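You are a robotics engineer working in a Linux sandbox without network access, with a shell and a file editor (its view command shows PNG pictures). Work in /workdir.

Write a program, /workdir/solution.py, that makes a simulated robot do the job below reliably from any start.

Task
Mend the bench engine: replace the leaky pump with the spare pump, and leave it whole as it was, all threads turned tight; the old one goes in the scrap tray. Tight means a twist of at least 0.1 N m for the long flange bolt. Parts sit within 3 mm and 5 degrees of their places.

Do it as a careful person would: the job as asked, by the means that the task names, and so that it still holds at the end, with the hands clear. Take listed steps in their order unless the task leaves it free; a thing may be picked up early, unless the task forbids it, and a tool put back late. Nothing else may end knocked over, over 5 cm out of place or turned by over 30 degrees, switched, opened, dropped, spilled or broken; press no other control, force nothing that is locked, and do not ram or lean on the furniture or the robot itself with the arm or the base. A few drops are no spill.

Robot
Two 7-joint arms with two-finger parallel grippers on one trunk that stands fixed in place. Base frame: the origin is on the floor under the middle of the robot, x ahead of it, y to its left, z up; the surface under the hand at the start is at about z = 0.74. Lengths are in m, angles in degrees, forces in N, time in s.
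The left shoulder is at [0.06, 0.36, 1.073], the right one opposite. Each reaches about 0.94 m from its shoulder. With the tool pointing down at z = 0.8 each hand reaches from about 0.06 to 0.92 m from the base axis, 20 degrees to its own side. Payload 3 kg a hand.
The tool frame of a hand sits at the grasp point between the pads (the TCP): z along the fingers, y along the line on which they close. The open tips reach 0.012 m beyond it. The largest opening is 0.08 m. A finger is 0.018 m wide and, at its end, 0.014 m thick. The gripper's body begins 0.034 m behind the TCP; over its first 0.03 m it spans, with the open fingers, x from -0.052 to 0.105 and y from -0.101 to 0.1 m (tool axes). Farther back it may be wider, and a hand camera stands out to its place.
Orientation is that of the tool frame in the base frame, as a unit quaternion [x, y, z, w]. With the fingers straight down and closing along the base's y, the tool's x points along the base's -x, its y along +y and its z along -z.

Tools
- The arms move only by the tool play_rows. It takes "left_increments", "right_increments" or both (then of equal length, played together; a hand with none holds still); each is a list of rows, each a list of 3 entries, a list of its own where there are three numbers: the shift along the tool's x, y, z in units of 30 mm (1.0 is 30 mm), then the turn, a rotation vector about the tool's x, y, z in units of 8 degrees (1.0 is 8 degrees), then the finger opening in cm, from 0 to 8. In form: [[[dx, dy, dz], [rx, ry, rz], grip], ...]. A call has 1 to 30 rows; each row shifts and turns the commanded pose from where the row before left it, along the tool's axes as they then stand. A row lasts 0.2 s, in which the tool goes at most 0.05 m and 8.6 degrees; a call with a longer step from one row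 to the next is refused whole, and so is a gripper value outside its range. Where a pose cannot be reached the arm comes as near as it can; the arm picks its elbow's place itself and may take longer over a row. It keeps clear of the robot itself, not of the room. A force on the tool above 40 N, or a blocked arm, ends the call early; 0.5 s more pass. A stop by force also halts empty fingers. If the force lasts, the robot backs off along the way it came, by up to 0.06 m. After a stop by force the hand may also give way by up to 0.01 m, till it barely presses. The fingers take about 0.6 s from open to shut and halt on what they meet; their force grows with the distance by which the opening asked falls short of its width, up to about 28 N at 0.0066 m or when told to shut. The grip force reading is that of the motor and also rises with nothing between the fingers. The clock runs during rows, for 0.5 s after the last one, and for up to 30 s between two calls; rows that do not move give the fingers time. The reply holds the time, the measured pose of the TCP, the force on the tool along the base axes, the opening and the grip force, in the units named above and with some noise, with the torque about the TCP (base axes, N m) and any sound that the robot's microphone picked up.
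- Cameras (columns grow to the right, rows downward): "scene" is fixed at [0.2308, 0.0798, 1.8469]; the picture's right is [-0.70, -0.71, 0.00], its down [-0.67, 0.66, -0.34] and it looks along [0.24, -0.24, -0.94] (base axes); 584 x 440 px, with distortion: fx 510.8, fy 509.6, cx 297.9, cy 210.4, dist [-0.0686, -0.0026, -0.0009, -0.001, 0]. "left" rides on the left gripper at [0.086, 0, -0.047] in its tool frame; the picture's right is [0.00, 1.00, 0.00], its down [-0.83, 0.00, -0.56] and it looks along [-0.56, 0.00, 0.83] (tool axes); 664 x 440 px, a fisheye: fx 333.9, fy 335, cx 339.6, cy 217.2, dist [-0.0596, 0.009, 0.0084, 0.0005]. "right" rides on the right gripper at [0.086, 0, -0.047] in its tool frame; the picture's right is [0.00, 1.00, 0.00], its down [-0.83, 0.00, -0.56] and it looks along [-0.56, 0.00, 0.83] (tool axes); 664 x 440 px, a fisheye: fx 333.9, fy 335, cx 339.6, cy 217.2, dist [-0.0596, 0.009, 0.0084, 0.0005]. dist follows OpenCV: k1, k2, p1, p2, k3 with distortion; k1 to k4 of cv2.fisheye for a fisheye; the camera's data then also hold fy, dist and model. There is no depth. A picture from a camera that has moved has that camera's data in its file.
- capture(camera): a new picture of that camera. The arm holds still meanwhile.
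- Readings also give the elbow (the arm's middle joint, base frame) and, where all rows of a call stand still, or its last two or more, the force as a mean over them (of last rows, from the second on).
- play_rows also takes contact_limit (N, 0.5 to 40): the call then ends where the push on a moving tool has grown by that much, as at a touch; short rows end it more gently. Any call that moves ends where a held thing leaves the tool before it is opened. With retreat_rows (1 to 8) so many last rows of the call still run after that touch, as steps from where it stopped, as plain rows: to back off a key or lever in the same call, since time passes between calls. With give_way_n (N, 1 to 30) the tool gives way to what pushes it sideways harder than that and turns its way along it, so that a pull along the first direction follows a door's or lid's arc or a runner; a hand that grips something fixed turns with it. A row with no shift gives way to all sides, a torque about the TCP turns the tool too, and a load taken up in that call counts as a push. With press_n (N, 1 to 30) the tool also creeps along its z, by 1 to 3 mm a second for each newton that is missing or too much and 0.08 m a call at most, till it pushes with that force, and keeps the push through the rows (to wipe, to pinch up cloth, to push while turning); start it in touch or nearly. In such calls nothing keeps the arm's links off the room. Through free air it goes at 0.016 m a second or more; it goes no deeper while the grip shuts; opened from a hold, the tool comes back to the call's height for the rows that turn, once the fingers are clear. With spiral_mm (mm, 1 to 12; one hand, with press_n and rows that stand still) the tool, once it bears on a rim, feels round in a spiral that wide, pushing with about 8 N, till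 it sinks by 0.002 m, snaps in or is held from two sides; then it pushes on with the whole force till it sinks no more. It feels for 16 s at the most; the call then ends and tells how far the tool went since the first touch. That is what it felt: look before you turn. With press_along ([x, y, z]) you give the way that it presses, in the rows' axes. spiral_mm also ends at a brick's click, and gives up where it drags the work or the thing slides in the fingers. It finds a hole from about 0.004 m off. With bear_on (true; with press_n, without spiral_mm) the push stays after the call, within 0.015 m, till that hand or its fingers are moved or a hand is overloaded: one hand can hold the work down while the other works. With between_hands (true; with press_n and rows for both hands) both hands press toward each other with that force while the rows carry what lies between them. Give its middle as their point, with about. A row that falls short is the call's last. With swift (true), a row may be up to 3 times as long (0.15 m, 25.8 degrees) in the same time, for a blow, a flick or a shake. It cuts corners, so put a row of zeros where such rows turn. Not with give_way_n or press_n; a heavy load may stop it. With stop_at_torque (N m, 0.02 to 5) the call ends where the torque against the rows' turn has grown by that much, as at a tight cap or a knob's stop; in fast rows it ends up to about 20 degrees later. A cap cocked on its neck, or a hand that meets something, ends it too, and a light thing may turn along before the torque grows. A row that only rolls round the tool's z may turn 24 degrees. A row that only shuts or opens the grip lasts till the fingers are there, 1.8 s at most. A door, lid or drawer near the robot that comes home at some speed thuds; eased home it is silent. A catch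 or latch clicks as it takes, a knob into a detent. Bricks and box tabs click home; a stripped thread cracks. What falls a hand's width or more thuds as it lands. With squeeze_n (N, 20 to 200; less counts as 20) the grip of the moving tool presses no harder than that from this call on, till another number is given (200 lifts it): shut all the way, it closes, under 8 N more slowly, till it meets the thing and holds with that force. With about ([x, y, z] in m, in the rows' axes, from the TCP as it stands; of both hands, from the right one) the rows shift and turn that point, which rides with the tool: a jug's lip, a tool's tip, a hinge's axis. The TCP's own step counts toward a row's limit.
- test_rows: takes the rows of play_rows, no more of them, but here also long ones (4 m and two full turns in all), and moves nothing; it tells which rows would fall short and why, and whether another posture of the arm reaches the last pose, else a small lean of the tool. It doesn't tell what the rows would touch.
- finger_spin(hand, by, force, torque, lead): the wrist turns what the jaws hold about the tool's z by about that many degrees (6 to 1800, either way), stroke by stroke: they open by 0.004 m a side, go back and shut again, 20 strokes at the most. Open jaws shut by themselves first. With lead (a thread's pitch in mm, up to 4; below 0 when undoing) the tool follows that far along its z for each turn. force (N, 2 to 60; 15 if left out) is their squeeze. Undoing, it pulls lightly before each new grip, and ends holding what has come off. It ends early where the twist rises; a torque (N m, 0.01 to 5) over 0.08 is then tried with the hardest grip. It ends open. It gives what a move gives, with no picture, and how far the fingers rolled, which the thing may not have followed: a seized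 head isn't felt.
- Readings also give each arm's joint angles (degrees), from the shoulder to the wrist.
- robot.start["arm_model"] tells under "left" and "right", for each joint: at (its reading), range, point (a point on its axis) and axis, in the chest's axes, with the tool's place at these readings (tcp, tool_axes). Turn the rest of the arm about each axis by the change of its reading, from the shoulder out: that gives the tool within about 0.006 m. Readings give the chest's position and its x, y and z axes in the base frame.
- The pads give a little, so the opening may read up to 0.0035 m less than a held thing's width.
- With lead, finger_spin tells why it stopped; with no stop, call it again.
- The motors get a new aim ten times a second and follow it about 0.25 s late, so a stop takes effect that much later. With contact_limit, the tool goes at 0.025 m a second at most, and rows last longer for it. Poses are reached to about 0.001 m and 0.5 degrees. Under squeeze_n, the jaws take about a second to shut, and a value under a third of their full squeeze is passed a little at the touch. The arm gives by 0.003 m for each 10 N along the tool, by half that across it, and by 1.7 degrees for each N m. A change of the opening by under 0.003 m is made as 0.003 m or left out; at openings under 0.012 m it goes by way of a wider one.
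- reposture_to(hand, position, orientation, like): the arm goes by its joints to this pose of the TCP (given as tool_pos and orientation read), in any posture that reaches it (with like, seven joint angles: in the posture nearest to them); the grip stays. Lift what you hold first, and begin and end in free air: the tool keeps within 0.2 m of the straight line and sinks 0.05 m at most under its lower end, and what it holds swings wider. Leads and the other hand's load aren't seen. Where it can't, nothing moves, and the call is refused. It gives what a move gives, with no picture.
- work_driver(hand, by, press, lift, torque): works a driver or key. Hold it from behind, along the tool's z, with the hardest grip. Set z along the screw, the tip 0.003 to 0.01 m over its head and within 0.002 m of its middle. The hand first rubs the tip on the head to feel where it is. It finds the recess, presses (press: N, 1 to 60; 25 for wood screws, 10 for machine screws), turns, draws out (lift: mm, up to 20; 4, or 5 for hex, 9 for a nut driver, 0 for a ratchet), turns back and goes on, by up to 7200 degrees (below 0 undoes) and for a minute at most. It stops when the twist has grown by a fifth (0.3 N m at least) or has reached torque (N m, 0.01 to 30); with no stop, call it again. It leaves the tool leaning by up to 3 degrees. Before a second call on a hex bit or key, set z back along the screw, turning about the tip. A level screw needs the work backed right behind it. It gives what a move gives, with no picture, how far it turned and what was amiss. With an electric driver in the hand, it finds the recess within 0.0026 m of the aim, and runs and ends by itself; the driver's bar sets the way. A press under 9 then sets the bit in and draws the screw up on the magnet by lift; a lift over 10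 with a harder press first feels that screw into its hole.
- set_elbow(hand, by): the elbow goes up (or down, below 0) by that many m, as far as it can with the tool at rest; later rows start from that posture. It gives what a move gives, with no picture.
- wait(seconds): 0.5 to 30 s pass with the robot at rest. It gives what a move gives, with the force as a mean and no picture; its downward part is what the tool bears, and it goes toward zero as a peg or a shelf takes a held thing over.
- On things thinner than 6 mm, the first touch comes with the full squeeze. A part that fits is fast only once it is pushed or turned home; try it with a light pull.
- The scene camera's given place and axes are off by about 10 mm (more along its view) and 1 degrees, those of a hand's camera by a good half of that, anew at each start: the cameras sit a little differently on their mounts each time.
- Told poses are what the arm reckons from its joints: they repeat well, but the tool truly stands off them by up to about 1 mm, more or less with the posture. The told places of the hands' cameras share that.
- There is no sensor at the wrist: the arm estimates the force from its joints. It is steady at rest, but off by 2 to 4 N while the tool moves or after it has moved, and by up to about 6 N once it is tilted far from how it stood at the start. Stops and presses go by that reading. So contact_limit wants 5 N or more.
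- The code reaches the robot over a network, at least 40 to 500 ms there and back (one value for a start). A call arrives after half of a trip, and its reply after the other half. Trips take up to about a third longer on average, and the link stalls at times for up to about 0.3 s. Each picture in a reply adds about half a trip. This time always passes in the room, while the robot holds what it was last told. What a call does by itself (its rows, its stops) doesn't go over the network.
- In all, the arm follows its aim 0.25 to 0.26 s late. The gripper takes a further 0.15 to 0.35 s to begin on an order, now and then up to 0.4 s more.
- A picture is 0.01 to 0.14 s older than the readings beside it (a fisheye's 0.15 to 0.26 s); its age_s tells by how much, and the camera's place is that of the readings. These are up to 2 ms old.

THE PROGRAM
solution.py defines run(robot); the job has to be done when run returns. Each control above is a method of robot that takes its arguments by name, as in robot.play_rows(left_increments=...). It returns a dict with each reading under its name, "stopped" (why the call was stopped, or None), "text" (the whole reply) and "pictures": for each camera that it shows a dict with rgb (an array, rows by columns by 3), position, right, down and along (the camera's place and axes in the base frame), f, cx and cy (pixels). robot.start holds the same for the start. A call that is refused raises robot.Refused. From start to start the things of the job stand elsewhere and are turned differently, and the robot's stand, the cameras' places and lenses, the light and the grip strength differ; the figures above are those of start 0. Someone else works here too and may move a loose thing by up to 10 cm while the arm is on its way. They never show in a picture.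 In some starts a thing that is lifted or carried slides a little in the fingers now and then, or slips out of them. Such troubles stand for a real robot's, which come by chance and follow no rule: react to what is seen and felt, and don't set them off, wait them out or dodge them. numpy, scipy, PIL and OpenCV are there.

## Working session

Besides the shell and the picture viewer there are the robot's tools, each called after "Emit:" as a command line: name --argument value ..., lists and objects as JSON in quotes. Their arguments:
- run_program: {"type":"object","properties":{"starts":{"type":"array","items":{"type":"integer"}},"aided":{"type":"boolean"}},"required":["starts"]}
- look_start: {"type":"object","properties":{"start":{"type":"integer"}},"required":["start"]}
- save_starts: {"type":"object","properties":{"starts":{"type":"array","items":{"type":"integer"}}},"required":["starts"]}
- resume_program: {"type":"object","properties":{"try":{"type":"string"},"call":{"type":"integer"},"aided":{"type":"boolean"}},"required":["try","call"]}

Start 0 reads:
time_s: 0.0
left_tool_pos: [0.5005, 0.1439, 1.1484]
left_orientation: [0.0, 1.0, 0.0, 0.0]
left_force: [0.0, 0.0, 0.0]
left_moment: [0.0, 0.0, 0.0]
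left_gripper_width: 0.08
left_grip_force: 0.2
left_joint angles: [19.0, -12.5, 6.6, 121.0, 1.5, 71.5, 24.9]
left_elbow: [0.068, 0.3472, 1.3989]
right_tool_pos: [0.5095, -0.3579, 1.1881]
right_orientation: [0.0, 1.0, 0.0, 0.0]
right_force: [0.0, 0.0, 0.0]
right_moment: [0.0, 0.0, 0.0]
right_gripper_width: 0.08
right_grip_force: 0.1
right_joint angles: [1.3, -20.1, -0.9, 122.7, -0.3, 77.4, 0.5]
right_elbow: [0.0289, -0.362, 1.3981]
chest position: [0.0, -0.0, 1.0731]
chest axes: [[1.0, 0.0004, 0.0], [-0.0004, 1.0, 0.0], [0.0, 0.0, 1.0]]
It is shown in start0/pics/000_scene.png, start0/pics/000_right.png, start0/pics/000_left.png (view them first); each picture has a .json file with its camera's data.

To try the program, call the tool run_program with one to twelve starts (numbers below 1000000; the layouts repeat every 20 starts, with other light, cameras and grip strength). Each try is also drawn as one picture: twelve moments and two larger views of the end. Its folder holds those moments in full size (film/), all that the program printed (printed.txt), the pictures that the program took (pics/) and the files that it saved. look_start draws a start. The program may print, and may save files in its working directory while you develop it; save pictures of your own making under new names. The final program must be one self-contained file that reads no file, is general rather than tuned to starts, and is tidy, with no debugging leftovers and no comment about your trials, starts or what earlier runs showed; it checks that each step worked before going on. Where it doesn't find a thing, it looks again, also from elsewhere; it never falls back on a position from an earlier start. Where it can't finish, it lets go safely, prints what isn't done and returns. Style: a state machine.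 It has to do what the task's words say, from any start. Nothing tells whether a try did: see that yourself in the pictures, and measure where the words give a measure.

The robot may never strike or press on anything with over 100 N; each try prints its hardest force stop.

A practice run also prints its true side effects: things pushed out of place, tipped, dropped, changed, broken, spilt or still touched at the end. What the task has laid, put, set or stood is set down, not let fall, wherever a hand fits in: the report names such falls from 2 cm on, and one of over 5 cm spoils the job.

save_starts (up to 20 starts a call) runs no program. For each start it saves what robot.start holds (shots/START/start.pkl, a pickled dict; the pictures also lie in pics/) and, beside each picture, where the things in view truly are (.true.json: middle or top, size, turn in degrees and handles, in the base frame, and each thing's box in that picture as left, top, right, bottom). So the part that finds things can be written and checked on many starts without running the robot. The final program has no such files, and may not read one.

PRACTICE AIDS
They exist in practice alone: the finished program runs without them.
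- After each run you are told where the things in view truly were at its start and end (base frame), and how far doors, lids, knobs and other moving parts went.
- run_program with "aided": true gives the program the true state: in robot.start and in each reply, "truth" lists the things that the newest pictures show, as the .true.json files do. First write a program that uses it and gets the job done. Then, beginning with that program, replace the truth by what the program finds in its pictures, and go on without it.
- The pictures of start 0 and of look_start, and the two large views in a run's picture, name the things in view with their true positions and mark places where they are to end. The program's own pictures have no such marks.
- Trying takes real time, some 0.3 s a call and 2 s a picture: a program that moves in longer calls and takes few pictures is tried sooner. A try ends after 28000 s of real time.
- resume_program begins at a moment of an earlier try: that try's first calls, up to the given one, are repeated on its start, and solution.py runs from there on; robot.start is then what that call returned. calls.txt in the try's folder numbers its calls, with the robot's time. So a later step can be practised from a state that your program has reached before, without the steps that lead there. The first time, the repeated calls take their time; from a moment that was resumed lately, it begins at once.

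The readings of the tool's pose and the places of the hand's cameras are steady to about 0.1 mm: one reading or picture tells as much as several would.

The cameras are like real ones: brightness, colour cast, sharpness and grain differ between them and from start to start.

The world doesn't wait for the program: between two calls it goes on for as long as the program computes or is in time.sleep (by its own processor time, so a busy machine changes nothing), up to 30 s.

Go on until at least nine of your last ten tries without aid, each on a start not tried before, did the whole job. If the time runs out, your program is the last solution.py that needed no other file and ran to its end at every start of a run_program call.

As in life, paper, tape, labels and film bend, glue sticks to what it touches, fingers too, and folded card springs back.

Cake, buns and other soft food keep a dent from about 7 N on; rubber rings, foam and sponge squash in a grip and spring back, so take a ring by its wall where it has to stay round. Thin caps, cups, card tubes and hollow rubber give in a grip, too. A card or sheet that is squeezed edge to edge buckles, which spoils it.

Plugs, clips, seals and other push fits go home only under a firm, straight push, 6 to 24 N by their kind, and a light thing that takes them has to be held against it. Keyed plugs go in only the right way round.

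```bash
cd /workdir; ls -laR . | head -50; cat start0/pics/*.json; nproc; free -g; python3 -c "import cv2, scipy, numpy; print(cv2.__version__, scipy.__version__, numpy.__version__)"
```

```text
.:
total 16
drwxr-xr-x  4 agent agent 4096 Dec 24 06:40 .
drwxr-xr-x 22 root  root  4096 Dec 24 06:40 ..
drwxr-xr-x  2 agent agent 4096 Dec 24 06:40 pics
drwxr-xr-x  3 agent agent 4096 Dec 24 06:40 start0

./pics:
total 8
drwxr-xr-x 2 agent agent 4096 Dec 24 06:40 .
drwxr-xr-x 4 agent agent 4096 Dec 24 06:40 ..

./start0:
total 12
drwxr-xr-x 3 agent agent 4096 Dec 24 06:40 .
drwxr-xr-x 4 agent agent 4096 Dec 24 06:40 ..
drwxr-xr-x 2 agent agent 4096 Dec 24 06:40 pics

./start0/pics:
total 1248
drwxr-xr-x 2 agent agent   4096 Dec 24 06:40 .
drwxr-xr-x 3 agent agent   4096 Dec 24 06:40 ..
-rw-r--r-- 1 agent agent    266 Jan  1  1970 000_left.json
-rw-r--r-- 1 agent agent 435516 Jan  1  1970 000_left.png
-rw-r--r-- 1 agent agent    271 Jan  1  1970 000_right.json
-rw-r--r-- 1 agent agent 398769 Jan  1  1970 000_right.png
-rw-r--r-- 1 agent agent    278 Jan  1  1970 000_scene.json
-rw-r--r-- 1 agent agent 415068 Jan  1  1970 000_scene.png
{"position": [0.4157, 0.1438, 1.196], "right": [-0.0004, 1.0, 0.0002], "down": [0.826, 0.0003, 0.5636], "along": [0.5636, 0.0004, -0.826], "f": 333.9, "cx": 339.6, "cy": 217.2, "fy": 335.0, "dist": [-0.0596, 0.009, 0.0084, 0.0005], "model": "fisheye", "age_s": 0.19}{"position": [0.4237, -0.3578, 1.2346], "right": [-0.0003, 1.0, 0.0001], "down": [0.8261, 0.0002, 0.5635], "along": [0.5635, 0.0002, -0.8261], "f": 333.9, "cx": 339.6, "cy": 217.2, "fy": 335.0, "dist": [-0.0596, 0.009, 0.0084, 0.0005], "model": "fisheye", "age_s": 0.203}{"position": [0.2308, 0.0798, 1.8469], "right": [-0.7009, -0.7132, 0.0], "down": [-0.6711, 0.6596, -0.3384], "along": [0.2414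, -0.2372, -0.941], "f": 510.8, "cx": 297.9, "cy": 210.4, "fy": 509.6, "dist": [-0.0686, -0.0026, -0.0009, -0.001, 0], "model": "radial", "age_s": 0.027}2
               total        used        free      shared  buff/cache   available
Mem:               3           0           3           0           0           3
Swap:              0           0           0
4.12.0 1.16.1 2.3.5
```

View /workdir/start0/pics/000_scene.png

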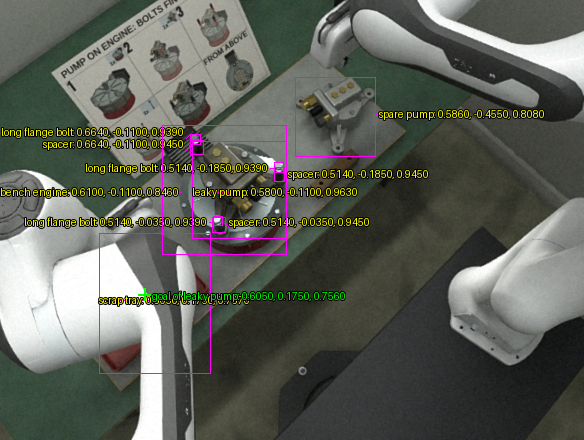

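View /workdir/start0/pics/000_right.png

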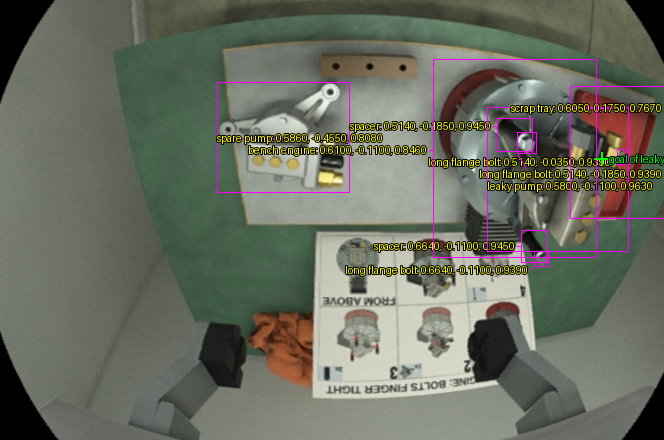

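View /workdir/start0/pics/000_left.png

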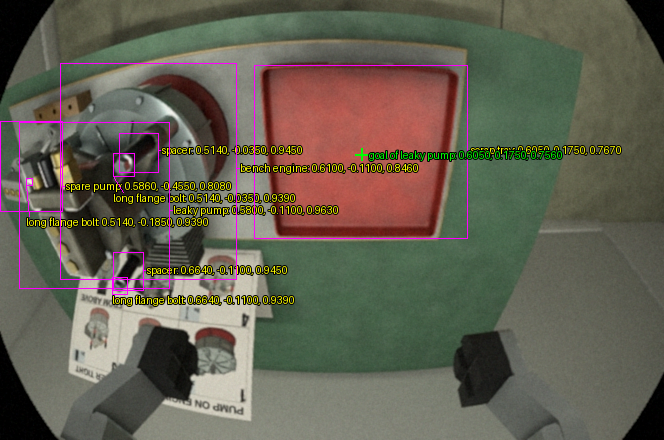

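Emit:
save_starts --starts '[0,1,2,3,4,5,6,7,8,9,10,11,12,13,14,15,16,17,18,19]'

```text
shots/0: start.pkl, pics/000_scene.true.json, pics/000_right.true.json, pics/000_left.true.json
shots/1: start.pkl, pics/000_scene.true.json, pics/000_right.true.json, pics/000_left.true.json
shots/2: start.pkl, pics/000_scene.true.json, pics/000_right.true.json, pics/000_left.true.json
shots/3: start.pkl, pics/000_scene.true.json, pics/000_right.true.json, pics/000_left.true.json
shots/4: start.pkl, pics/000_scene.true.json, pics/000_right.true.json, pics/000_left.true.json
shots/5: start.pkl, pics/000_scene.true.json, pics/000_right.true.json, pics/000_left.true.json
shots/6: start.pkl, pics/000_scene.true.json, pics/000_right.true.json, pics/000_left.true.json
shots/7: start.pkl, pics/000_scene.true.json, pics/000_right.true.json, pics/000_left.true.json
shots/8: start.pkl, pics/000_scene.true.json, pics/000_right.true.json, pics/000_left.true.json
shots/9: start.pkl, pics/000_scene.true.json, pics/000_right.true.json, pics/000_left.true.json
shots/10: start.pkl, pics/000_scene.true.json, pics/000_right.true.json, pics/000_left.true.json
shots/11: start.pkl, pics/000_scene.true.json, pics/000_right.true.json, pics/000_left.true.json
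shots/12: start.pkl, pics/000_scene.true.json, pics/000_right.true.json, pics/000_left.true.json
shots/13: start.pkl, pics/000_scene.true.json, pics/000_right.true.json, pics/000_left.true.json
shots/14: start.pkl, pics/000_scene.true.json, pics/000_right.true.json, pics/000_left.true.json
shots/15: start.pkl, pics/000_scene.true.json, pics/000_right.true.json, pics/000_left.true.json
shots/16: start.pkl, pics/000_scene.true.json, pics/000_right.true.json, pics/000_left.true.json
shots/17: start.pkl, pics/000_scene.true.json, pics/000_right.true.json, pics/000_left.true.json
shots/18: start.pkl, pics/000_scene.true.json, pics/000_right.true.json, pics/000_left.true.json
shots/19: start.pkl, pics/000_scene.true.json, pics/000_right.true.json, pics/000_left.true.json
```

```bash
cd /workdir; ls -R shots/0; cat shots/0/pics/000_scene.true.json; echo; python3 -c "
import pickle
s=pickle.load(open('shots/0/start.pkl','rb'))
for k,v in s.items():
    if k=='pictures':
        for c,p in v.items():
            print(c,{kk:(vv if kk!='rgb' else vv.shape) for kk,vv in p.items()})
    else: print(k,':',v)
"
```

```text
shots/0:
pics
start.pkl

shots/0/pics:
000_left.json
000_left.png
000_left.true.json
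000_right.json
000_right.png
000_right.true.json
000_scene.json
000_scene.png
000_scene.true.json
{"time_s": 0.0, "things": [{"name": "spare pump", "centre": [0.586, -0.455, 0.808], "size": [0.177, 0.196, 0.112], "yaw": 171.0, "tilt": 0, "foot_top_z": [0.752, 0.864], "box": [295, 77, 375, 156]}, {"name": "spacer", "centre": [0.514, -0.035, 0.945], "size": [0.018, 0.018, 0.045], "yaw": -90.0, "tilt": 0, "foot_top_z": [0.923, 0.968], "box": [212, 217, 225, 232]}, {"name": "spacer", "centre": [0.514, -0.185, 0.945], "size": [0.018, 0.018, 0.045], "yaw": -90.0, "tilt": 0, "foot_top_z": [0.923, 0.968], "box": [274, 167, 284, 181]}, {"name": "spacer", "centre": [0.664, -0.11, 0.945], "size": [0.018, 0.018, 0.045], "yaw": -90.0, "tilt": 0, "foot_top_z": [0.923, 0.968], "box": [190, 140, 203, 154]}, {"name": "long flange bolt", "centre": [0.514, -0.035, 0.939], "size": [0.017, 0.017, 0.08], "yaw": -90.0, "tilt": 0, "foot_top_z": [0.899, 0.978], "box": [213, 216, 222, 225]}, {"name": "long flange bolt", "centre": [0.514, -0.185, 0.939], "size": [0.017, 0.017, 0.08], "yaw": -90.0, "tilt": 0, "foot_top_z": [0.899, 0.978], "box": [274, 162, 283, 172]}, {"name": "long flange bolt", "centre": [0.664, -0.11, 0.939], "size": [0.017, 0.017, 0.08], "yaw": -90.0, "tilt": 0, "foot_top_z": [0.899, 0.978], "box": [190, 134, 200, 144]}, {"name": "leaky pump", "centre": [0.58, -0.11, 0.963], "size": [0.177, 0.196, 0.112], "yaw": -90.0, "tilt": 0, "foot_top_z": [0.907, 1.019], "box": [192, 141, 286, 238]}, {"name": "swap scrap", "top": [0.605, 0.175, 0.756], "size": [0.244, 0.254], "yaw": -90.0}, {"name": "scrap tray", "centre": [0.605, 0.175, 0.767], "size": [0.25, 0.26, 0.03], "yaw": -90.0, "tilt": 0, "foot_top_z": [0.752, 0.782], "box": [99, 233, 210, 373]}, {"name": "bench engine", "centre":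 [0.61, -0.11, 0.846], "size": [0.216, 0.296, 0.189], "yaw": -90.0, "tilt": 0, "foot_top_z": [0.752, 0.941], "box": [162, 125, 286, 254]}]}
stopped : None
text : time_s: 0.0
left_tool_pos: [0.5005, 0.1439, 1.1484]
left_orientation: [0.0, 1.0, 0.0, 0.0]
left_force: [0.0, 0.0, 0.0]
left_moment: [0.0, 0.0, 0.0]
left_gripper_width: 0.08
left_grip_force: 0.2
left_joint angles: [19.0, -12.5, 6.6, 121.0, 1.5, 71.5, 24.9]
left_elbow: [0.068, 0.3472, 1.3989]
right_tool_pos: [0.5095, -0.3579, 1.1881]
right_orientation: [0.0, 1.0, 0.0, 0.0]
right_force: [0.0, 0.0, 0.0]
right_moment: [0.0, 0.0, 0.0]
right_gripper_width: 0.08
right_grip_force: 0.1
right_joint angles: [1.3, -20.1, -0.9, 122.7, -0.3, 77.4, 0.5]
right_elbow: [0.0289, -0.362, 1.3981]
chest position: [0.0, -0.0, 1.0731]
chest axes: [[1.0, 0.0004, 0.0], [-0.0004, 1.0, 0.0], [0.0, 0.0, 1.0]]
time_s : 0.0
left_tool_pos : [0.5005, 0.1439, 1.1484]
left_orientation : [0.0, 1.0, 0.0, 0.0]
left_force : [0.0, 0.0, 0.0]
left_moment : [0.0, 0.0, 0.0]
left_gripper_width : 0.08
left_grip_force : 0.2
left_joint angles : [19.0, -12.5, 6.6, 121.0, 1.5, 71.5, 24.9]
left_elbow : [0.068, 0.3472, 1.3989]
right_tool_pos : [0.5095, -0.3579, 1.1881]
right_orientation : [0.0, 1.0, 0.0, 0.0]
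right_force : [0.0, 0.0, 0.0]
right_moment : [0.0, 0.0, 0.0]
right_gripper_width : 0.08
right_grip_force : 0.1
right_joint angles : [1.3, -20.1, -0.9, 122.7, -0.3, 77.4, 0.5]
right_elbow : [0.0289, -0.362, 1.3981]
chest position : [0.0, -0.0, 1.0731]
chest axes : [[1.0, 0.0004, 0.0], [-0.0004, 1.0, 0.0], [0.0, 0.0, 1.0]]
scene {'position': array([0.2308, 0.0798, 1.8469]), 'right': array([-0.7009, -0.7132,  0.    ]), 'down': array([-0.6711,  0.6596, -0.3384]), 'along': array([ 0.2414, -0.2372, -0.941 ]), 'f': 510.8, 'cx': 297.9, 'cy': 210.4, 'fy': 509.6, 'dist': array([-0.0686, -0.0026, -0.0009, -0.001 ,  0.    ]), 'model': 'radial', 'age_s': 0.027, 'rgb': (440, 584, 3)}
right {'position': array([ 0.4237, -0.3578,  1.2346]), 'right': array([-3.e-04,  1.e+00,  1.e-04]), 'down': array([8.261e-01, 2.000e-04, 5.635e-01]), 'along': array([ 5.635e-01,  2.000e-04, -8.261e-01]), 'f': 333.9, 'cx': 339.6, 'cy': 217.2, 'fy': 335.0, 'dist': array([-0.0596,  0.009 ,  0.0084,  0.0005]), 'model': 'fisheye', 'age_s': 0.203, 'rgb': (440, 664, 3)}
left {'position': array([0.4157, 0.1438, 1.196 ]), 'right': array([-4.e-04,  1.e+00,  2.e-04]), 'down': array([8.260e-01, 3.000e-04, 5.636e-01]), 'along': array([ 5.636e-01,  4.000e-04, -8.260e-01]), 'f': 333.9, 'cx': 339.6, 'cy': 217.2, 'fy': 335.0, 'dist': array([-0.0596,  0.009 ,  0.0084,  0.0005]), 'model': 'fisheye', 'age_s': 0.19, 'rgb': (440, 664, 3)}
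arm_model : {'left': {'at': [18.96, -12.53, 6.6, 120.96, 1.5, 71.5, 24.93], 'range': [[-164.0, 164.0], [-99.0, 99.0], [-164.0, 164.0], [6.0, 174.0], [-164.0, 164.0], [-33.0, 179.0], [-209.0, 119.0]], 'point': [[0.06, 0.36, 0.0], [0.06, 0.36, 0.0], [-0.0048, 0.3823, 0.3085], [0.0677, 0.3473, 0.3263], [0.4208, 0.1808, 0.2826], [0.4208, 0.1808, 0.2826], [0.5006, 0.1438, 0.1755]], 'axis': [[0.0, 0.0, -1.0], [0.3249, 0.9458, 0.0], [0.2052, -0.0705, -0.9762], [0.4289, 0.903, 0.025], [-0.8599, 0.3997, 0.3174], [0.4215, 0.9068, 0.0001], [0.0001, -0.0001, 1.0]], 'slides': [False, False, False, False, False, False, False], 'tcp': [0.5006, 0.1438, 0.0755], 'tool_axes': [[-1.0, 0.0, 0.0001], [0.0, 1.0, 0.0001], [-0.0001, 0.0001, -1.0]]}, 'right': {'at': [1.26, -20.14, -0.86, 122.71, -0.31, 77.44, 0.51], 'range': [[-164.0, 164.0], [-99.0, 99.0], [-164.0, 164.0], [6.0, 174.0], [-164.0, 164.0], [-33.0, 179.0], [-209.0, 119.0]], 'point': [[0.06, -0.36, 0.0], [0.06, -0.36, 0.0], [-0.0488, -0.3624, 0.2967], [0.0287, -0.3619, 0.3251], [0.4214, -0.3589, 0.3221], [0.4214, -0.3589, 0.3221], [0.5094, -0.3581, 0.2151]], 'axis': [[0.0, 0.0, 1.0], [-0.0219, 0.9998, 0.0], [-0.3443, -0.0076, 0.9388], [-0.0078, 1.0, 0.0052], [0.976, 0.0087, -0.2175], [-0.0089, 1.0, 0.0], [0.0, 0.0, -1.0]], 'slides': [False, False, False, False, False, False, False], 'tcp': [0.5094, -0.3581, 0.1151], 'tool_axes': [[-1.0, -0.0001, 0.0], [-0.0001, 1.0, 0.0], [0.0, 0.0, -1.0]]}}
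```

```bash
cd /workdir; python3 -c "
import json,pickle
for i in range(20):
    seen={}
    print('---',i)
    s=pickle.load(open(f'shots/{i}/start.pkl','rb'))
    print(s['left_tool_pos'],s['right_tool_pos'],s['chest position'] if 'chest position' in s else '')
    for c in ['scene','left','right']:
        t=json.load(open(f'shots/{i}/pics/000_{c}.true.json'))
        t=t if isinstance(t,list) else t.get('things',t)
        for o in t:
            k=json.dumps({k:v for k,v in o.items() if k not in('box',)})
            if k not in seen:
                seen[k]=1
                if i<3: print(k)
"
```

```text
--- 0
[0.5005, 0.1439, 1.1484] [0.5095, -0.3579, 1.1881] [0.0, -0.0, 1.0731]
{"name": "spare pump", "centre": [0.586, -0.455, 0.808], "size": [0.177, 0.196, 0.112], "yaw": 171.0, "tilt": 0, "foot_top_z": [0.752, 0.864]}
{"name": "spacer", "centre": [0.514, -0.035, 0.945], "size": [0.018, 0.018, 0.045], "yaw": -90.0, "tilt": 0, "foot_top_z": [0.923, 0.968]}
{"name": "spacer", "centre": [0.514, -0.185, 0.945], "size": [0.018, 0.018, 0.045], "yaw": -90.0, "tilt": 0, "foot_top_z": [0.923, 0.968]}
{"name": "spacer", "centre": [0.664, -0.11, 0.945], "size": [0.018, 0.018, 0.045], "yaw": -90.0, "tilt": 0, "foot_top_z": [0.923, 0.968]}
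{"name": "long flange bolt", "centre": [0.514, -0.035, 0.939], "size": [0.017, 0.017, 0.08], "yaw": -90.0, "tilt": 0, "foot_top_z": [0.899, 0.978]}
{"name": "long flange bolt", "centre": [0.514, -0.185, 0.939], "size": [0.017, 0.017, 0.08], "yaw": -90.0, "tilt": 0, "foot_top_z": [0.899, 0.978]}
{"name": "long flange bolt", "centre": [0.664, -0.11, 0.939], "size": [0.017, 0.017, 0.08], "yaw": -90.0, "tilt": 0, "foot_top_z": [0.899, 0.978]}
{"name": "leaky pump", "centre": [0.58, -0.11, 0.963], "size": [0.177, 0.196, 0.112], "yaw": -90.0, "tilt": 0, "foot_top_z": [0.907, 1.019]}
{"name": "swap scrap", "top": [0.605, 0.175, 0.756], "size": [0.244, 0.254], "yaw": -90.0}
{"name": "scrap tray", "centre": [0.605, 0.175, 0.767], "size": [0.25, 0.26, 0.03], "yaw": -90.0, "tilt": 0, "foot_top_z": [0.752, 0.782]}
{"name": "bench engine", "centre": [0.61, -0.11, 0.846], "size": [0.216, 0.296, 0.189], "yaw": -90.0, "tilt": 0, "foot_top_z": [0.752, 0.941]}
--- 1
[0.4789, 0.332, 1.1533] [0.522, -0.0938, 1.1862] [-0.0002, 0.0001, 1.0731]
{"name": "spare pump", "centre": [0.601, -0.208, 0.808], "size": [0.177, 0.196, 0.112], "yaw": -54.0, "tilt": 0, "foot_top_z": [0.752, 0.864]}
{"name": "spacer", "centre": [0.464, 0.215, 0.945], "size": [0.018, 0.018, 0.045], "yaw": -90.0, "tilt": 0, "foot_top_z": [0.923, 0.968]}
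{"name": "spacer", "centre": [0.464, 0.065, 0.945], "size": [0.018, 0.018, 0.045], "yaw": -90.0, "tilt": 0, "foot_top_z": [0.923, 0.968]}
{"name": "spacer", "centre": [0.614, 0.14, 0.945], "size": [0.018, 0.018, 0.045], "yaw": -90.0, "tilt": 0, "foot_top_z": [0.923, 0.968]}
{"name": "long flange bolt", "centre": [0.464, 0.215, 0.939], "size": [0.017, 0.017, 0.08], "yaw": -90.0, "tilt": 0, "foot_top_z": [0.899, 0.978]}
{"name": "long flange bolt", "centre": [0.464, 0.065, 0.939], "size": [0.017, 0.017, 0.08], "yaw": -90.0, "tilt": 0, "foot_top_z": [0.899, 0.978]}
{"name": "long flange bolt", "centre": [0.614, 0.14, 0.939], "size": [0.017, 0.017, 0.08], "yaw": -90.0, "tilt": 0, "foot_top_z": [0.899, 0.978]}
{"name": "leaky pump", "centre": [0.53, 0.14, 0.963], "size": [0.177, 0.196, 0.112], "yaw": -90.0, "tilt": 0, "foot_top_z": [0.907, 1.019]}
{"name": "swap scrap", "top": [0.555, 0.425, 0.756], "size": [0.244, 0.254], "yaw": -90.0}
{"name": "bench engine", "centre": [0.56, 0.14, 0.846], "size": [0.216, 0.296, 0.189], "yaw": -90.0, "tilt": 0, "foot_top_z": [0.752, 0.941]}
{"name": "scrap tray", "centre": [0.555, 0.425, 0.767], "size": [0.25, 0.26, 0.03], "yaw": -90.0, "tilt": 0, "foot_top_z": [0.752, 0.782]}
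--- 2
[0.545, 0.231, 1.229] [0.4869, -0.1709, 1.1939] [0.0002, -0.0001, 1.073]
{"name": "spare pump", "centre": [0.513, -0.338, 0.808], "size": [0.177, 0.196, 0.112], "yaw": 148.0, "tilt": 0, "foot_top_z": [0.752, 0.864]}
{"name": "spacer", "centre": [0.464, 0.115, 0.945], "size": [0.018, 0.018, 0.045], "yaw": -90.0, "tilt": 0, "foot_top_z": [0.923, 0.968]}
{"name": "spacer", "centre": [0.464, -0.035, 0.945], "size": [0.018, 0.018, 0.045], "yaw": -90.0, "tilt": 0, "foot_top_z": [0.923, 0.968]}
{"name": "spacer", "centre": [0.614, 0.04, 0.945], "size": [0.018, 0.018, 0.045], "yaw": -90.0, "tilt": 0, "foot_top_z": [0.923, 0.968]}
{"name": "long flange bolt", "centre": [0.464, 0.115, 0.939], "size": [0.017, 0.017, 0.08], "yaw": -90.0, "tilt": 0, "foot_top_z": [0.899, 0.978]}
{"name": "long flange bolt", "centre": [0.464, -0.035, 0.939], "size": [0.017, 0.017, 0.08], "yaw": -90.0, "tilt": 0, "foot_top_z": [0.899, 0.978]}
{"name": "long flange bolt", "centre": [0.614, 0.04, 0.939], "size": [0.017, 0.017, 0.08], "yaw": -90.0, "tilt": 0, "foot_top_z": [0.899, 0.978]}
{"name": "leaky pump", "centre": [0.53, 0.04, 0.963], "size": [0.177, 0.196, 0.112], "yaw": -90.0, "tilt": 0, "foot_top_z": [0.907, 1.019]}
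{"name": "swap scrap", "top": [0.555, 0.325, 0.756], "size": [0.244, 0.254], "yaw": -90.0}
{"name": "bench engine", "centre": [0.56, 0.04, 0.846], "size": [0.216, 0.296, 0.189], "yaw": -90.0, "tilt": 0, "foot_top_z": [0.752, 0.941]}
--- 3
[0.5054, 0.1265, 1.1919] [0.4828, -0.287, 1.1572] [-0.0001, 0.0001, 1.073]
--- 4
[0.6062, 0.2703, 1.2172] [0.53, -0.2894, 1.2193] [0.0, -0.0, 1.0729]
--- 5
[0.4781, 0.0819, 1.2051] [0.515, -0.4383, 1.2128] [0.0001, -0.0, 1.0729]
--- 6
[0.5332, 0.0865, 1.1561] [0.5083, -0.3604, 1.1374] [0.0, -0.0001, 1.073]
--- 7
[0.5461, 0.0301, 1.2293] [0.5254, -0.3555, 1.1799] [-0.0001, 0.0, 1.073]
--- 8
[0.5061, 0.1439, 1.1794] [0.5364, -0.3211, 1.2313] [-0.0002, 0.0002, 1.0731]
--- 9
[0.5388, 0.3322, 1.1601] [0.5363, -0.0771, 1.1942] [-0.0001, 0.0, 1.0731]
--- 10
[0.6373, 0.1411, 1.1364] [0.4776, -0.3278, 1.2163] [0.0, -0.0001, 1.0729]
--- 11
[0.4947, 0.1979, 1.2152] [0.6243, -0.2077, 1.1783] [0.0, -0.0001, 1.073]
--- 12
[0.6311, 0.2433, 1.2232] [0.5869, -0.2337, 1.1354] [0.0, 0.0001, 1.0731]
--- 13
[0.4845, 0.0302, 1.1415] [0.3925, -0.4104, 1.198] [-0.0002, -0.0, 1.073]
--- 14
[0.4641, 0.2546, 1.1602] [0.6724, -0.1408, 1.174] [-0.0001, 0.0, 1.073]
--- 15
[0.5657, 0.1519, 1.1575] [0.5177, -0.2598, 1.229] [-0.0002, -0.0001, 1.0731]
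--- 16
[0.5022, 0.2311, 1.151] [0.6157, -0.2328, 1.1326] [-0.0, -0.0001, 1.0729]
--- 17
[0.6324, 0.1416, 1.1867] [0.5711, -0.3765, 1.1839] [0.0001, -0.0002, 1.073]
--- 18
[0.5266, 0.1407, 1.2311] [0.4864, -0.3406, 1.2094] [-0.0001, 0.0, 1.0728]
--- 19
[0.6121, 0.1772, 1.1259] [0.5378, -0.2259, 1.1944] [0.0001, 0.0, 1.0731]
```

```bash
cd /workdir; python3 -c "
import json,pickle
for i in range(20):
    seen={}
    print('---',i)
    for c in ['scene','left','right']:
        t=json.load(open(f'shots/{i}/pics/000_{c}.true.json'))['things']
        for o in t:
            if o['name'] in('spacer','swap scrap'):continue
            k=(o['name'],tuple(o['centre']),tuple(o['size']),o['yaw'])
            seen[k]=1
    for k in sorted(seen): print('  ',k)
"
python3 -c "
from PIL import Image
for c,(w,h) in {'scene':(584,440),'left':(664,440),'right':(664,440)}.items():
  for g in range(2):
    im=Image.new('RGB',(w*3,h*4))
    for j in range(10):
        im.paste(Image.open(f'/workdir/shots/{g*10+j}/pics/000_{c}.png'),((j%3)*w,(j//3)*h))
    im.save(f'/tmp/m_{c}_{g}.png')
"
```

```text
--- 0
   ('bench engine', (0.61, -0.11, 0.846), (0.216, 0.296, 0.189), -90.0)
   ('leaky pump', (0.58, -0.11, 0.963), (0.177, 0.196, 0.112), -90.0)
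   ('long flange bolt', (0.514, -0.185, 0.939), (0.017, 0.017, 0.08), -90.0)
   ('long flange bolt', (0.514, -0.035, 0.939), (0.017, 0.017, 0.08), -90.0)
   ('long flange bolt', (0.664, -0.11, 0.939), (0.017, 0.017, 0.08), -90.0)
   ('scrap tray', (0.605, 0.175, 0.767), (0.25, 0.26, 0.03), -90.0)
   ('spare pump', (0.586, -0.455, 0.808), (0.177, 0.196, 0.112), 171.0)
--- 1
   ('bench engine', (0.56, 0.14, 0.846), (0.216, 0.296, 0.189), -90.0)
   ('leaky pump', (0.53, 0.14, 0.963), (0.177, 0.196, 0.112), -90.0)
   ('long flange bolt', (0.464, 0.065, 0.939), (0.017, 0.017, 0.08), -90.0)
   ('long flange bolt', (0.464, 0.215, 0.939), (0.017, 0.017, 0.08), -90.0)
   ('long flange bolt', (0.614, 0.14, 0.939), (0.017, 0.017, 0.08), -90.0)
   ('scrap tray', (0.555, 0.425, 0.767), (0.25, 0.26, 0.03), -90.0)
   ('spare pump', (0.601, -0.208, 0.808), (0.177, 0.196, 0.112), -54.0)
--- 2
   ('bench engine', (0.56, 0.04, 0.846), (0.216, 0.296, 0.189), -90.0)
   ('leaky pump', (0.53, 0.04, 0.963), (0.177, 0.196, 0.112), -90.0)
   ('long flange bolt', (0.464, -0.035, 0.939), (0.017, 0.017, 0.08), -90.0)
   ('long flange bolt', (0.464, 0.115, 0.939), (0.017, 0.017, 0.08), -90.0)
   ('long flange bolt', (0.614, 0.04, 0.939), (0.017, 0.017, 0.08), -90.0)
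   ('spare pump', (0.513, -0.338, 0.808), (0.177, 0.196, 0.112), 148.0)
--- 3
   ('bench engine', (0.61, -0.06, 0.846), (0.216, 0.296, 0.189), -90.0)
   ('leaky pump', (0.58, -0.06, 0.963), (0.177, 0.196, 0.112), -90.0)
   ('long flange bolt', (0.514, -0.135, 0.939), (0.017, 0.017, 0.08), -90.0)
   ('long flange bolt', (0.514, 0.015, 0.939), (0.017, 0.017, 0.08), -90.0)
   ('long flange bolt', (0.664, -0.06, 0.939), (0.017, 0.017, 0.08), -90.0)
   ('spare pump', (0.613, -0.451, 0.808), (0.177, 0.196, 0.112), -150.0)
--- 4
   ('leaky pump', (0.53, -0.01, 0.963), (0.177, 0.196, 0.112), -90.0)
   ('long flange bolt', (0.464, -0.085, 0.939), (0.017, 0.017, 0.08), -90.0)
   ('long flange bolt', (0.464, 0.065, 0.939), (0.017, 0.017, 0.08), -90.0)
   ('long flange bolt', (0.614, -0.01, 0.939), (0.017, 0.017, 0.08), -90.0)
   ('spare pump', (0.479, -0.327, 0.808), (0.177, 0.196, 0.112), 136.0)
--- 5
   ('leaky pump', (0.53, -0.16, 0.963), (0.177, 0.196, 0.112), -90.0)
   ('long flange bolt', (0.464, -0.235, 0.939), (0.017, 0.017, 0.08), -90.0)
   ('long flange bolt', (0.464, -0.085, 0.939), (0.017, 0.017, 0.08), -90.0)
   ('long flange bolt', (0.614, -0.16, 0.939), (0.017, 0.017, 0.08), -90.0)
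   ('spare pump', (0.537, -0.47, 0.808), (0.177, 0.196, 0.112), -6.0)
--- 6
   ('bench engine', (0.61, -0.11, 0.846), (0.216, 0.296, 0.189), -90.0)
   ('leaky pump', (0.58, -0.11, 0.963), (0.177, 0.196, 0.112), -90.0)
   ('long flange bolt', (0.514, -0.185, 0.939), (0.017, 0.017, 0.08), -90.0)
   ('long flange bolt', (0.514, -0.035, 0.939), (0.017, 0.017, 0.08), -90.0)
   ('long flange bolt', (0.664, -0.11, 0.939), (0.017, 0.017, 0.08), -90.0)
   ('scrap tray', (0.605, 0.175, 0.767), (0.25, 0.26, 0.03), -90.0)
   ('spare pump', (0.612, -0.512, 0.808), (0.177, 0.196, 0.112), -170.0)
--- 7
   ('bench engine', (0.66, -0.16, 0.846), (0.216, 0.296, 0.189), -90.0)
   ('leaky pump', (0.63, -0.16, 0.963), (0.177, 0.196, 0.112), -90.0)
   ('long flange bolt', (0.564, -0.235, 0.939), (0.017, 0.017, 0.08), -90.0)
   ('long flange bolt', (0.564, -0.085, 0.939), (0.017, 0.017, 0.08), -90.0)
   ('long flange bolt', (0.714, -0.16, 0.939), (0.017, 0.017, 0.08), -90.0)
   ('spare pump', (0.629, -0.504, 0.808), (0.177, 0.196, 0.112), 55.0)
--- 8
   ('bench engine', (0.56, -0.11, 0.846), (0.216, 0.296, 0.189), -90.0)
   ('leaky pump', (0.53, -0.11, 0.963), (0.177, 0.196, 0.112), -90.0)
   ('long flange bolt', (0.464, -0.185, 0.939), (0.017, 0.017, 0.08), -90.0)
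   ('long flange bolt', (0.464, -0.035, 0.939), (0.017, 0.017, 0.08), -90.0)
   ('long flange bolt', (0.614, -0.11, 0.939), (0.017, 0.017, 0.08), -90.0)
   ('scrap tray', (0.555, 0.175, 0.767), (0.25, 0.26, 0.03), -90.0)
   ('spare pump', (0.523, -0.454, 0.808), (0.177, 0.196, 0.112), 123.0)
--- 9
   ('bench engine', (0.51, 0.09, 0.846), (0.216, 0.296, 0.189), -90.0)
   ('leaky pump', (0.48, 0.09, 0.963), (0.177, 0.196, 0.112), -90.0)
   ('long flange bolt', (0.414, 0.015, 0.939), (0.017, 0.017, 0.08), -90.0)
   ('long flange bolt', (0.414, 0.165, 0.939), (0.017, 0.017, 0.08), -90.0)
   ('long flange bolt', (0.564, 0.09, 0.939), (0.017, 0.017, 0.08), -90.0)
   ('scrap tray', (0.505, 0.375, 0.767), (0.25, 0.26, 0.03), -90.0)
   ('spare pump', (0.545, -0.259, 0.808), (0.177, 0.196, 0.112), 165.0)
--- 10
   ('bench engine', (0.56, -0.06, 0.846), (0.216, 0.296, 0.189), -90.0)
   ('leaky pump', (0.53, -0.06, 0.963), (0.177, 0.196, 0.112), -90.0)
   ('long flange bolt', (0.464, -0.135, 0.939), (0.017, 0.017, 0.08), -90.0)
   ('long flange bolt', (0.464, 0.015, 0.939), (0.017, 0.017, 0.08), -90.0)
   ('long flange bolt', (0.614, -0.06, 0.939), (0.017, 0.017, 0.08), -90.0)
   ('pump change leaflet', (0.877, -0.03, 0.873), (0.42, 0.193, 0.265), -86.0)
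   ('scrap tray', (0.555, 0.225, 0.767), (0.25, 0.26, 0.03), -90.0)
   ('spare pump', (0.527, -0.366, 0.808), (0.177, 0.196, 0.112), 103.0)
--- 11
   ('bench engine', (0.51, -0.01, 0.846), (0.216, 0.296, 0.189), -90.0)
   ('leaky pump', (0.48, -0.01, 0.963), (0.177, 0.196, 0.112), -90.0)
   ('long flange bolt', (0.414, -0.085, 0.939), (0.017, 0.017, 0.08), -90.0)
   ('long flange bolt', (0.414, 0.065, 0.939), (0.017, 0.017, 0.08), -90.0)
   ('long flange bolt', (0.564, -0.01, 0.939), (0.017, 0.017, 0.08), -90.0)
   ('pump change leaflet', (0.809, -0.029, 0.873), (0.42, 0.193, 0.265), -85.0)
   ('spare pump', (0.515, -0.292, 0.808), (0.177, 0.196, 0.112), -143.0)
--- 12
   ('bench engine', (0.56, 0.04, 0.846), (0.216, 0.296, 0.189), -90.0)
   ('leaky pump', (0.53, 0.04, 0.963), (0.177, 0.196, 0.112), -90.0)
   ('long flange bolt', (0.464, -0.035, 0.939), (0.017, 0.017, 0.08), -90.0)
   ('long flange bolt', (0.464, 0.115, 0.939), (0.017, 0.017, 0.08), -90.0)
   ('long flange bolt', (0.614, 0.04, 0.939), (0.017, 0.017, 0.08), -90.0)
   ('spare pump', (0.508, -0.29, 0.808), (0.177, 0.196, 0.112), -13.0)
--- 13
   ('bench engine', (0.46, -0.16, 0.846), (0.216, 0.296, 0.189), -90.0)
   ('engine board', (0.455, -0.16, 0.766), (0.86, 0.32, 0.052), -90.0)
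   ('leaky pump', (0.43, -0.16, 0.963), (0.177, 0.196, 0.112), -90.0)
   ('long flange bolt', (0.364, -0.235, 0.939), (0.017, 0.017, 0.08), -90.0)
   ('long flange bolt', (0.364, -0.085, 0.939), (0.017, 0.017, 0.08), -90.0)
   ('long flange bolt', (0.514, -0.16, 0.939), (0.017, 0.017, 0.08), -90.0)
   ('pump change leaflet', (0.737, -0.074, 0.873), (0.42, 0.193, 0.265), -88.0)
   ('scrap tray', (0.455, 0.125, 0.767), (0.25, 0.26, 0.03), -90.0)
   ('spare pump', (0.554, -0.476, 0.808), (0.177, 0.196, 0.112), -88.0)
--- 14
   ('bench engine', (0.51, 0.09, 0.846), (0.216, 0.296, 0.189), -90.0)
   ('engine board', (0.505, 0.09, 0.766), (0.86, 0.32, 0.052), -90.0)
   ('leaky pump', (0.48, 0.09, 0.963), (0.177, 0.196, 0.112), -90.0)
   ('long flange bolt', (0.414, 0.015, 0.939), (0.017, 0.017, 0.08), -90.0)
   ('long flange bolt', (0.414, 0.165, 0.939), (0.017, 0.017, 0.08), -90.0)
   ('long flange bolt', (0.564, 0.09, 0.939), (0.017, 0.017, 0.08), -90.0)
   ('pump change leaflet', (0.819, 0.056, 0.873), (0.42, 0.193, 0.265), -92.0)
   ('scrap tray', (0.505, 0.375, 0.767), (0.25, 0.26, 0.03), -90.0)
   ('spare pump', (0.503, -0.225, 0.808), (0.177, 0.196, 0.112), -99.0)
--- 15
   ('bench engine', (0.56, -0.06, 0.846), (0.216, 0.296, 0.189), -90.0)
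   ('leaky pump', (0.53, -0.06, 0.963), (0.177, 0.196, 0.112), -90.0)
   ('long flange bolt', (0.464, -0.135, 0.939), (0.017, 0.017, 0.08), -90.0)
   ('long flange bolt', (0.464, 0.015, 0.939), (0.017, 0.017, 0.08), -90.0)
   ('long flange bolt', (0.614, -0.06, 0.939), (0.017, 0.017, 0.08), -90.0)
   ('scrap tray', (0.555, 0.225, 0.767), (0.25, 0.26, 0.03), -90.0)
   ('spare pump', (0.553, -0.325, 0.808), (0.177, 0.196, 0.112), -100.0)
--- 16
   ('bench engine', (0.51, -0.01, 0.846), (0.216, 0.296, 0.189), -90.0)
   ('leaky pump', (0.48, -0.01, 0.963), (0.177, 0.196, 0.112), -90.0)
   ('long flange bolt', (0.414, -0.085, 0.939), (0.017, 0.017, 0.08), -90.0)
   ('long flange bolt', (0.414, 0.065, 0.939), (0.017, 0.017, 0.08), -90.0)
   ('long flange bolt', (0.564, -0.01, 0.939), (0.017, 0.017, 0.08), -90.0)
   ('pump change leaflet', (0.812, 0.003, 0.873), (0.42, 0.193, 0.265), -96.0)
   ('scrap tray', (0.505, 0.275, 0.767), (0.25, 0.26, 0.03), -90.0)
   ('spare pump', (0.523, -0.318, 0.808), (0.177, 0.196, 0.112), -4.0)
--- 17
   ('bench engine', (0.66, -0.06, 0.846), (0.216, 0.296, 0.189), -90.0)
   ('leaky pump', (0.63, -0.06, 0.963), (0.177, 0.196, 0.112), -90.0)
   ('long flange bolt', (0.564, -0.135, 0.939), (0.017, 0.017, 0.08), -90.0)
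   ('long flange bolt', (0.564, 0.015, 0.939), (0.017, 0.017, 0.08), -90.0)
   ('long flange bolt', (0.714, -0.06, 0.939), (0.017, 0.017, 0.08), -90.0)
   ('scrap tray', (0.655, 0.225, 0.767), (0.25, 0.26, 0.03), -90.0)
   ('spare pump', (0.602, -0.389, 0.808), (0.177, 0.196, 0.112), 20.0)
--- 18
   ('bench engine', (0.56, -0.06, 0.846), (0.216, 0.296, 0.189), -90.0)
   ('leaky pump', (0.53, -0.06, 0.963), (0.177, 0.196, 0.112), -90.0)
   ('long flange bolt', (0.464, -0.135, 0.939), (0.017, 0.017, 0.08), -90.0)
   ('long flange bolt', (0.464, 0.015, 0.939), (0.017, 0.017, 0.08), -90.0)
   ('long flange bolt', (0.614, -0.06, 0.939), (0.017, 0.017, 0.08), -90.0)
   ('spare pump', (0.536, -0.381, 0.808), (0.177, 0.196, 0.112), -102.0)
--- 19
   ('bench engine', (0.56, -0.01, 0.846), (0.216, 0.296, 0.189), -90.0)
   ('engine board', (0.555, -0.01, 0.766), (0.86, 0.32, 0.052), -90.0)
   ('leaky pump', (0.53, -0.01, 0.963), (0.177, 0.196, 0.112), -90.0)
   ('long flange bolt', (0.464, -0.085, 0.939), (0.017, 0.017, 0.08), -90.0)
   ('long flange bolt', (0.464, 0.065, 0.939), (0.017, 0.017, 0.08), -90.0)
   ('long flange bolt', (0.614, -0.01, 0.939), (0.017, 0.017, 0.08), -90.0)
   ('pump change leaflet', (0.855, -0.037, 0.873), (0.42, 0.193, 0.265), -89.0)
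   ('scrap tray', (0.555, 0.275, 0.767), (0.25, 0.26, 0.03), -90.0)
   ('spare pump', (0.581, -0.35, 0.808), (0.177, 0.196, 0.112), -153.0)
```

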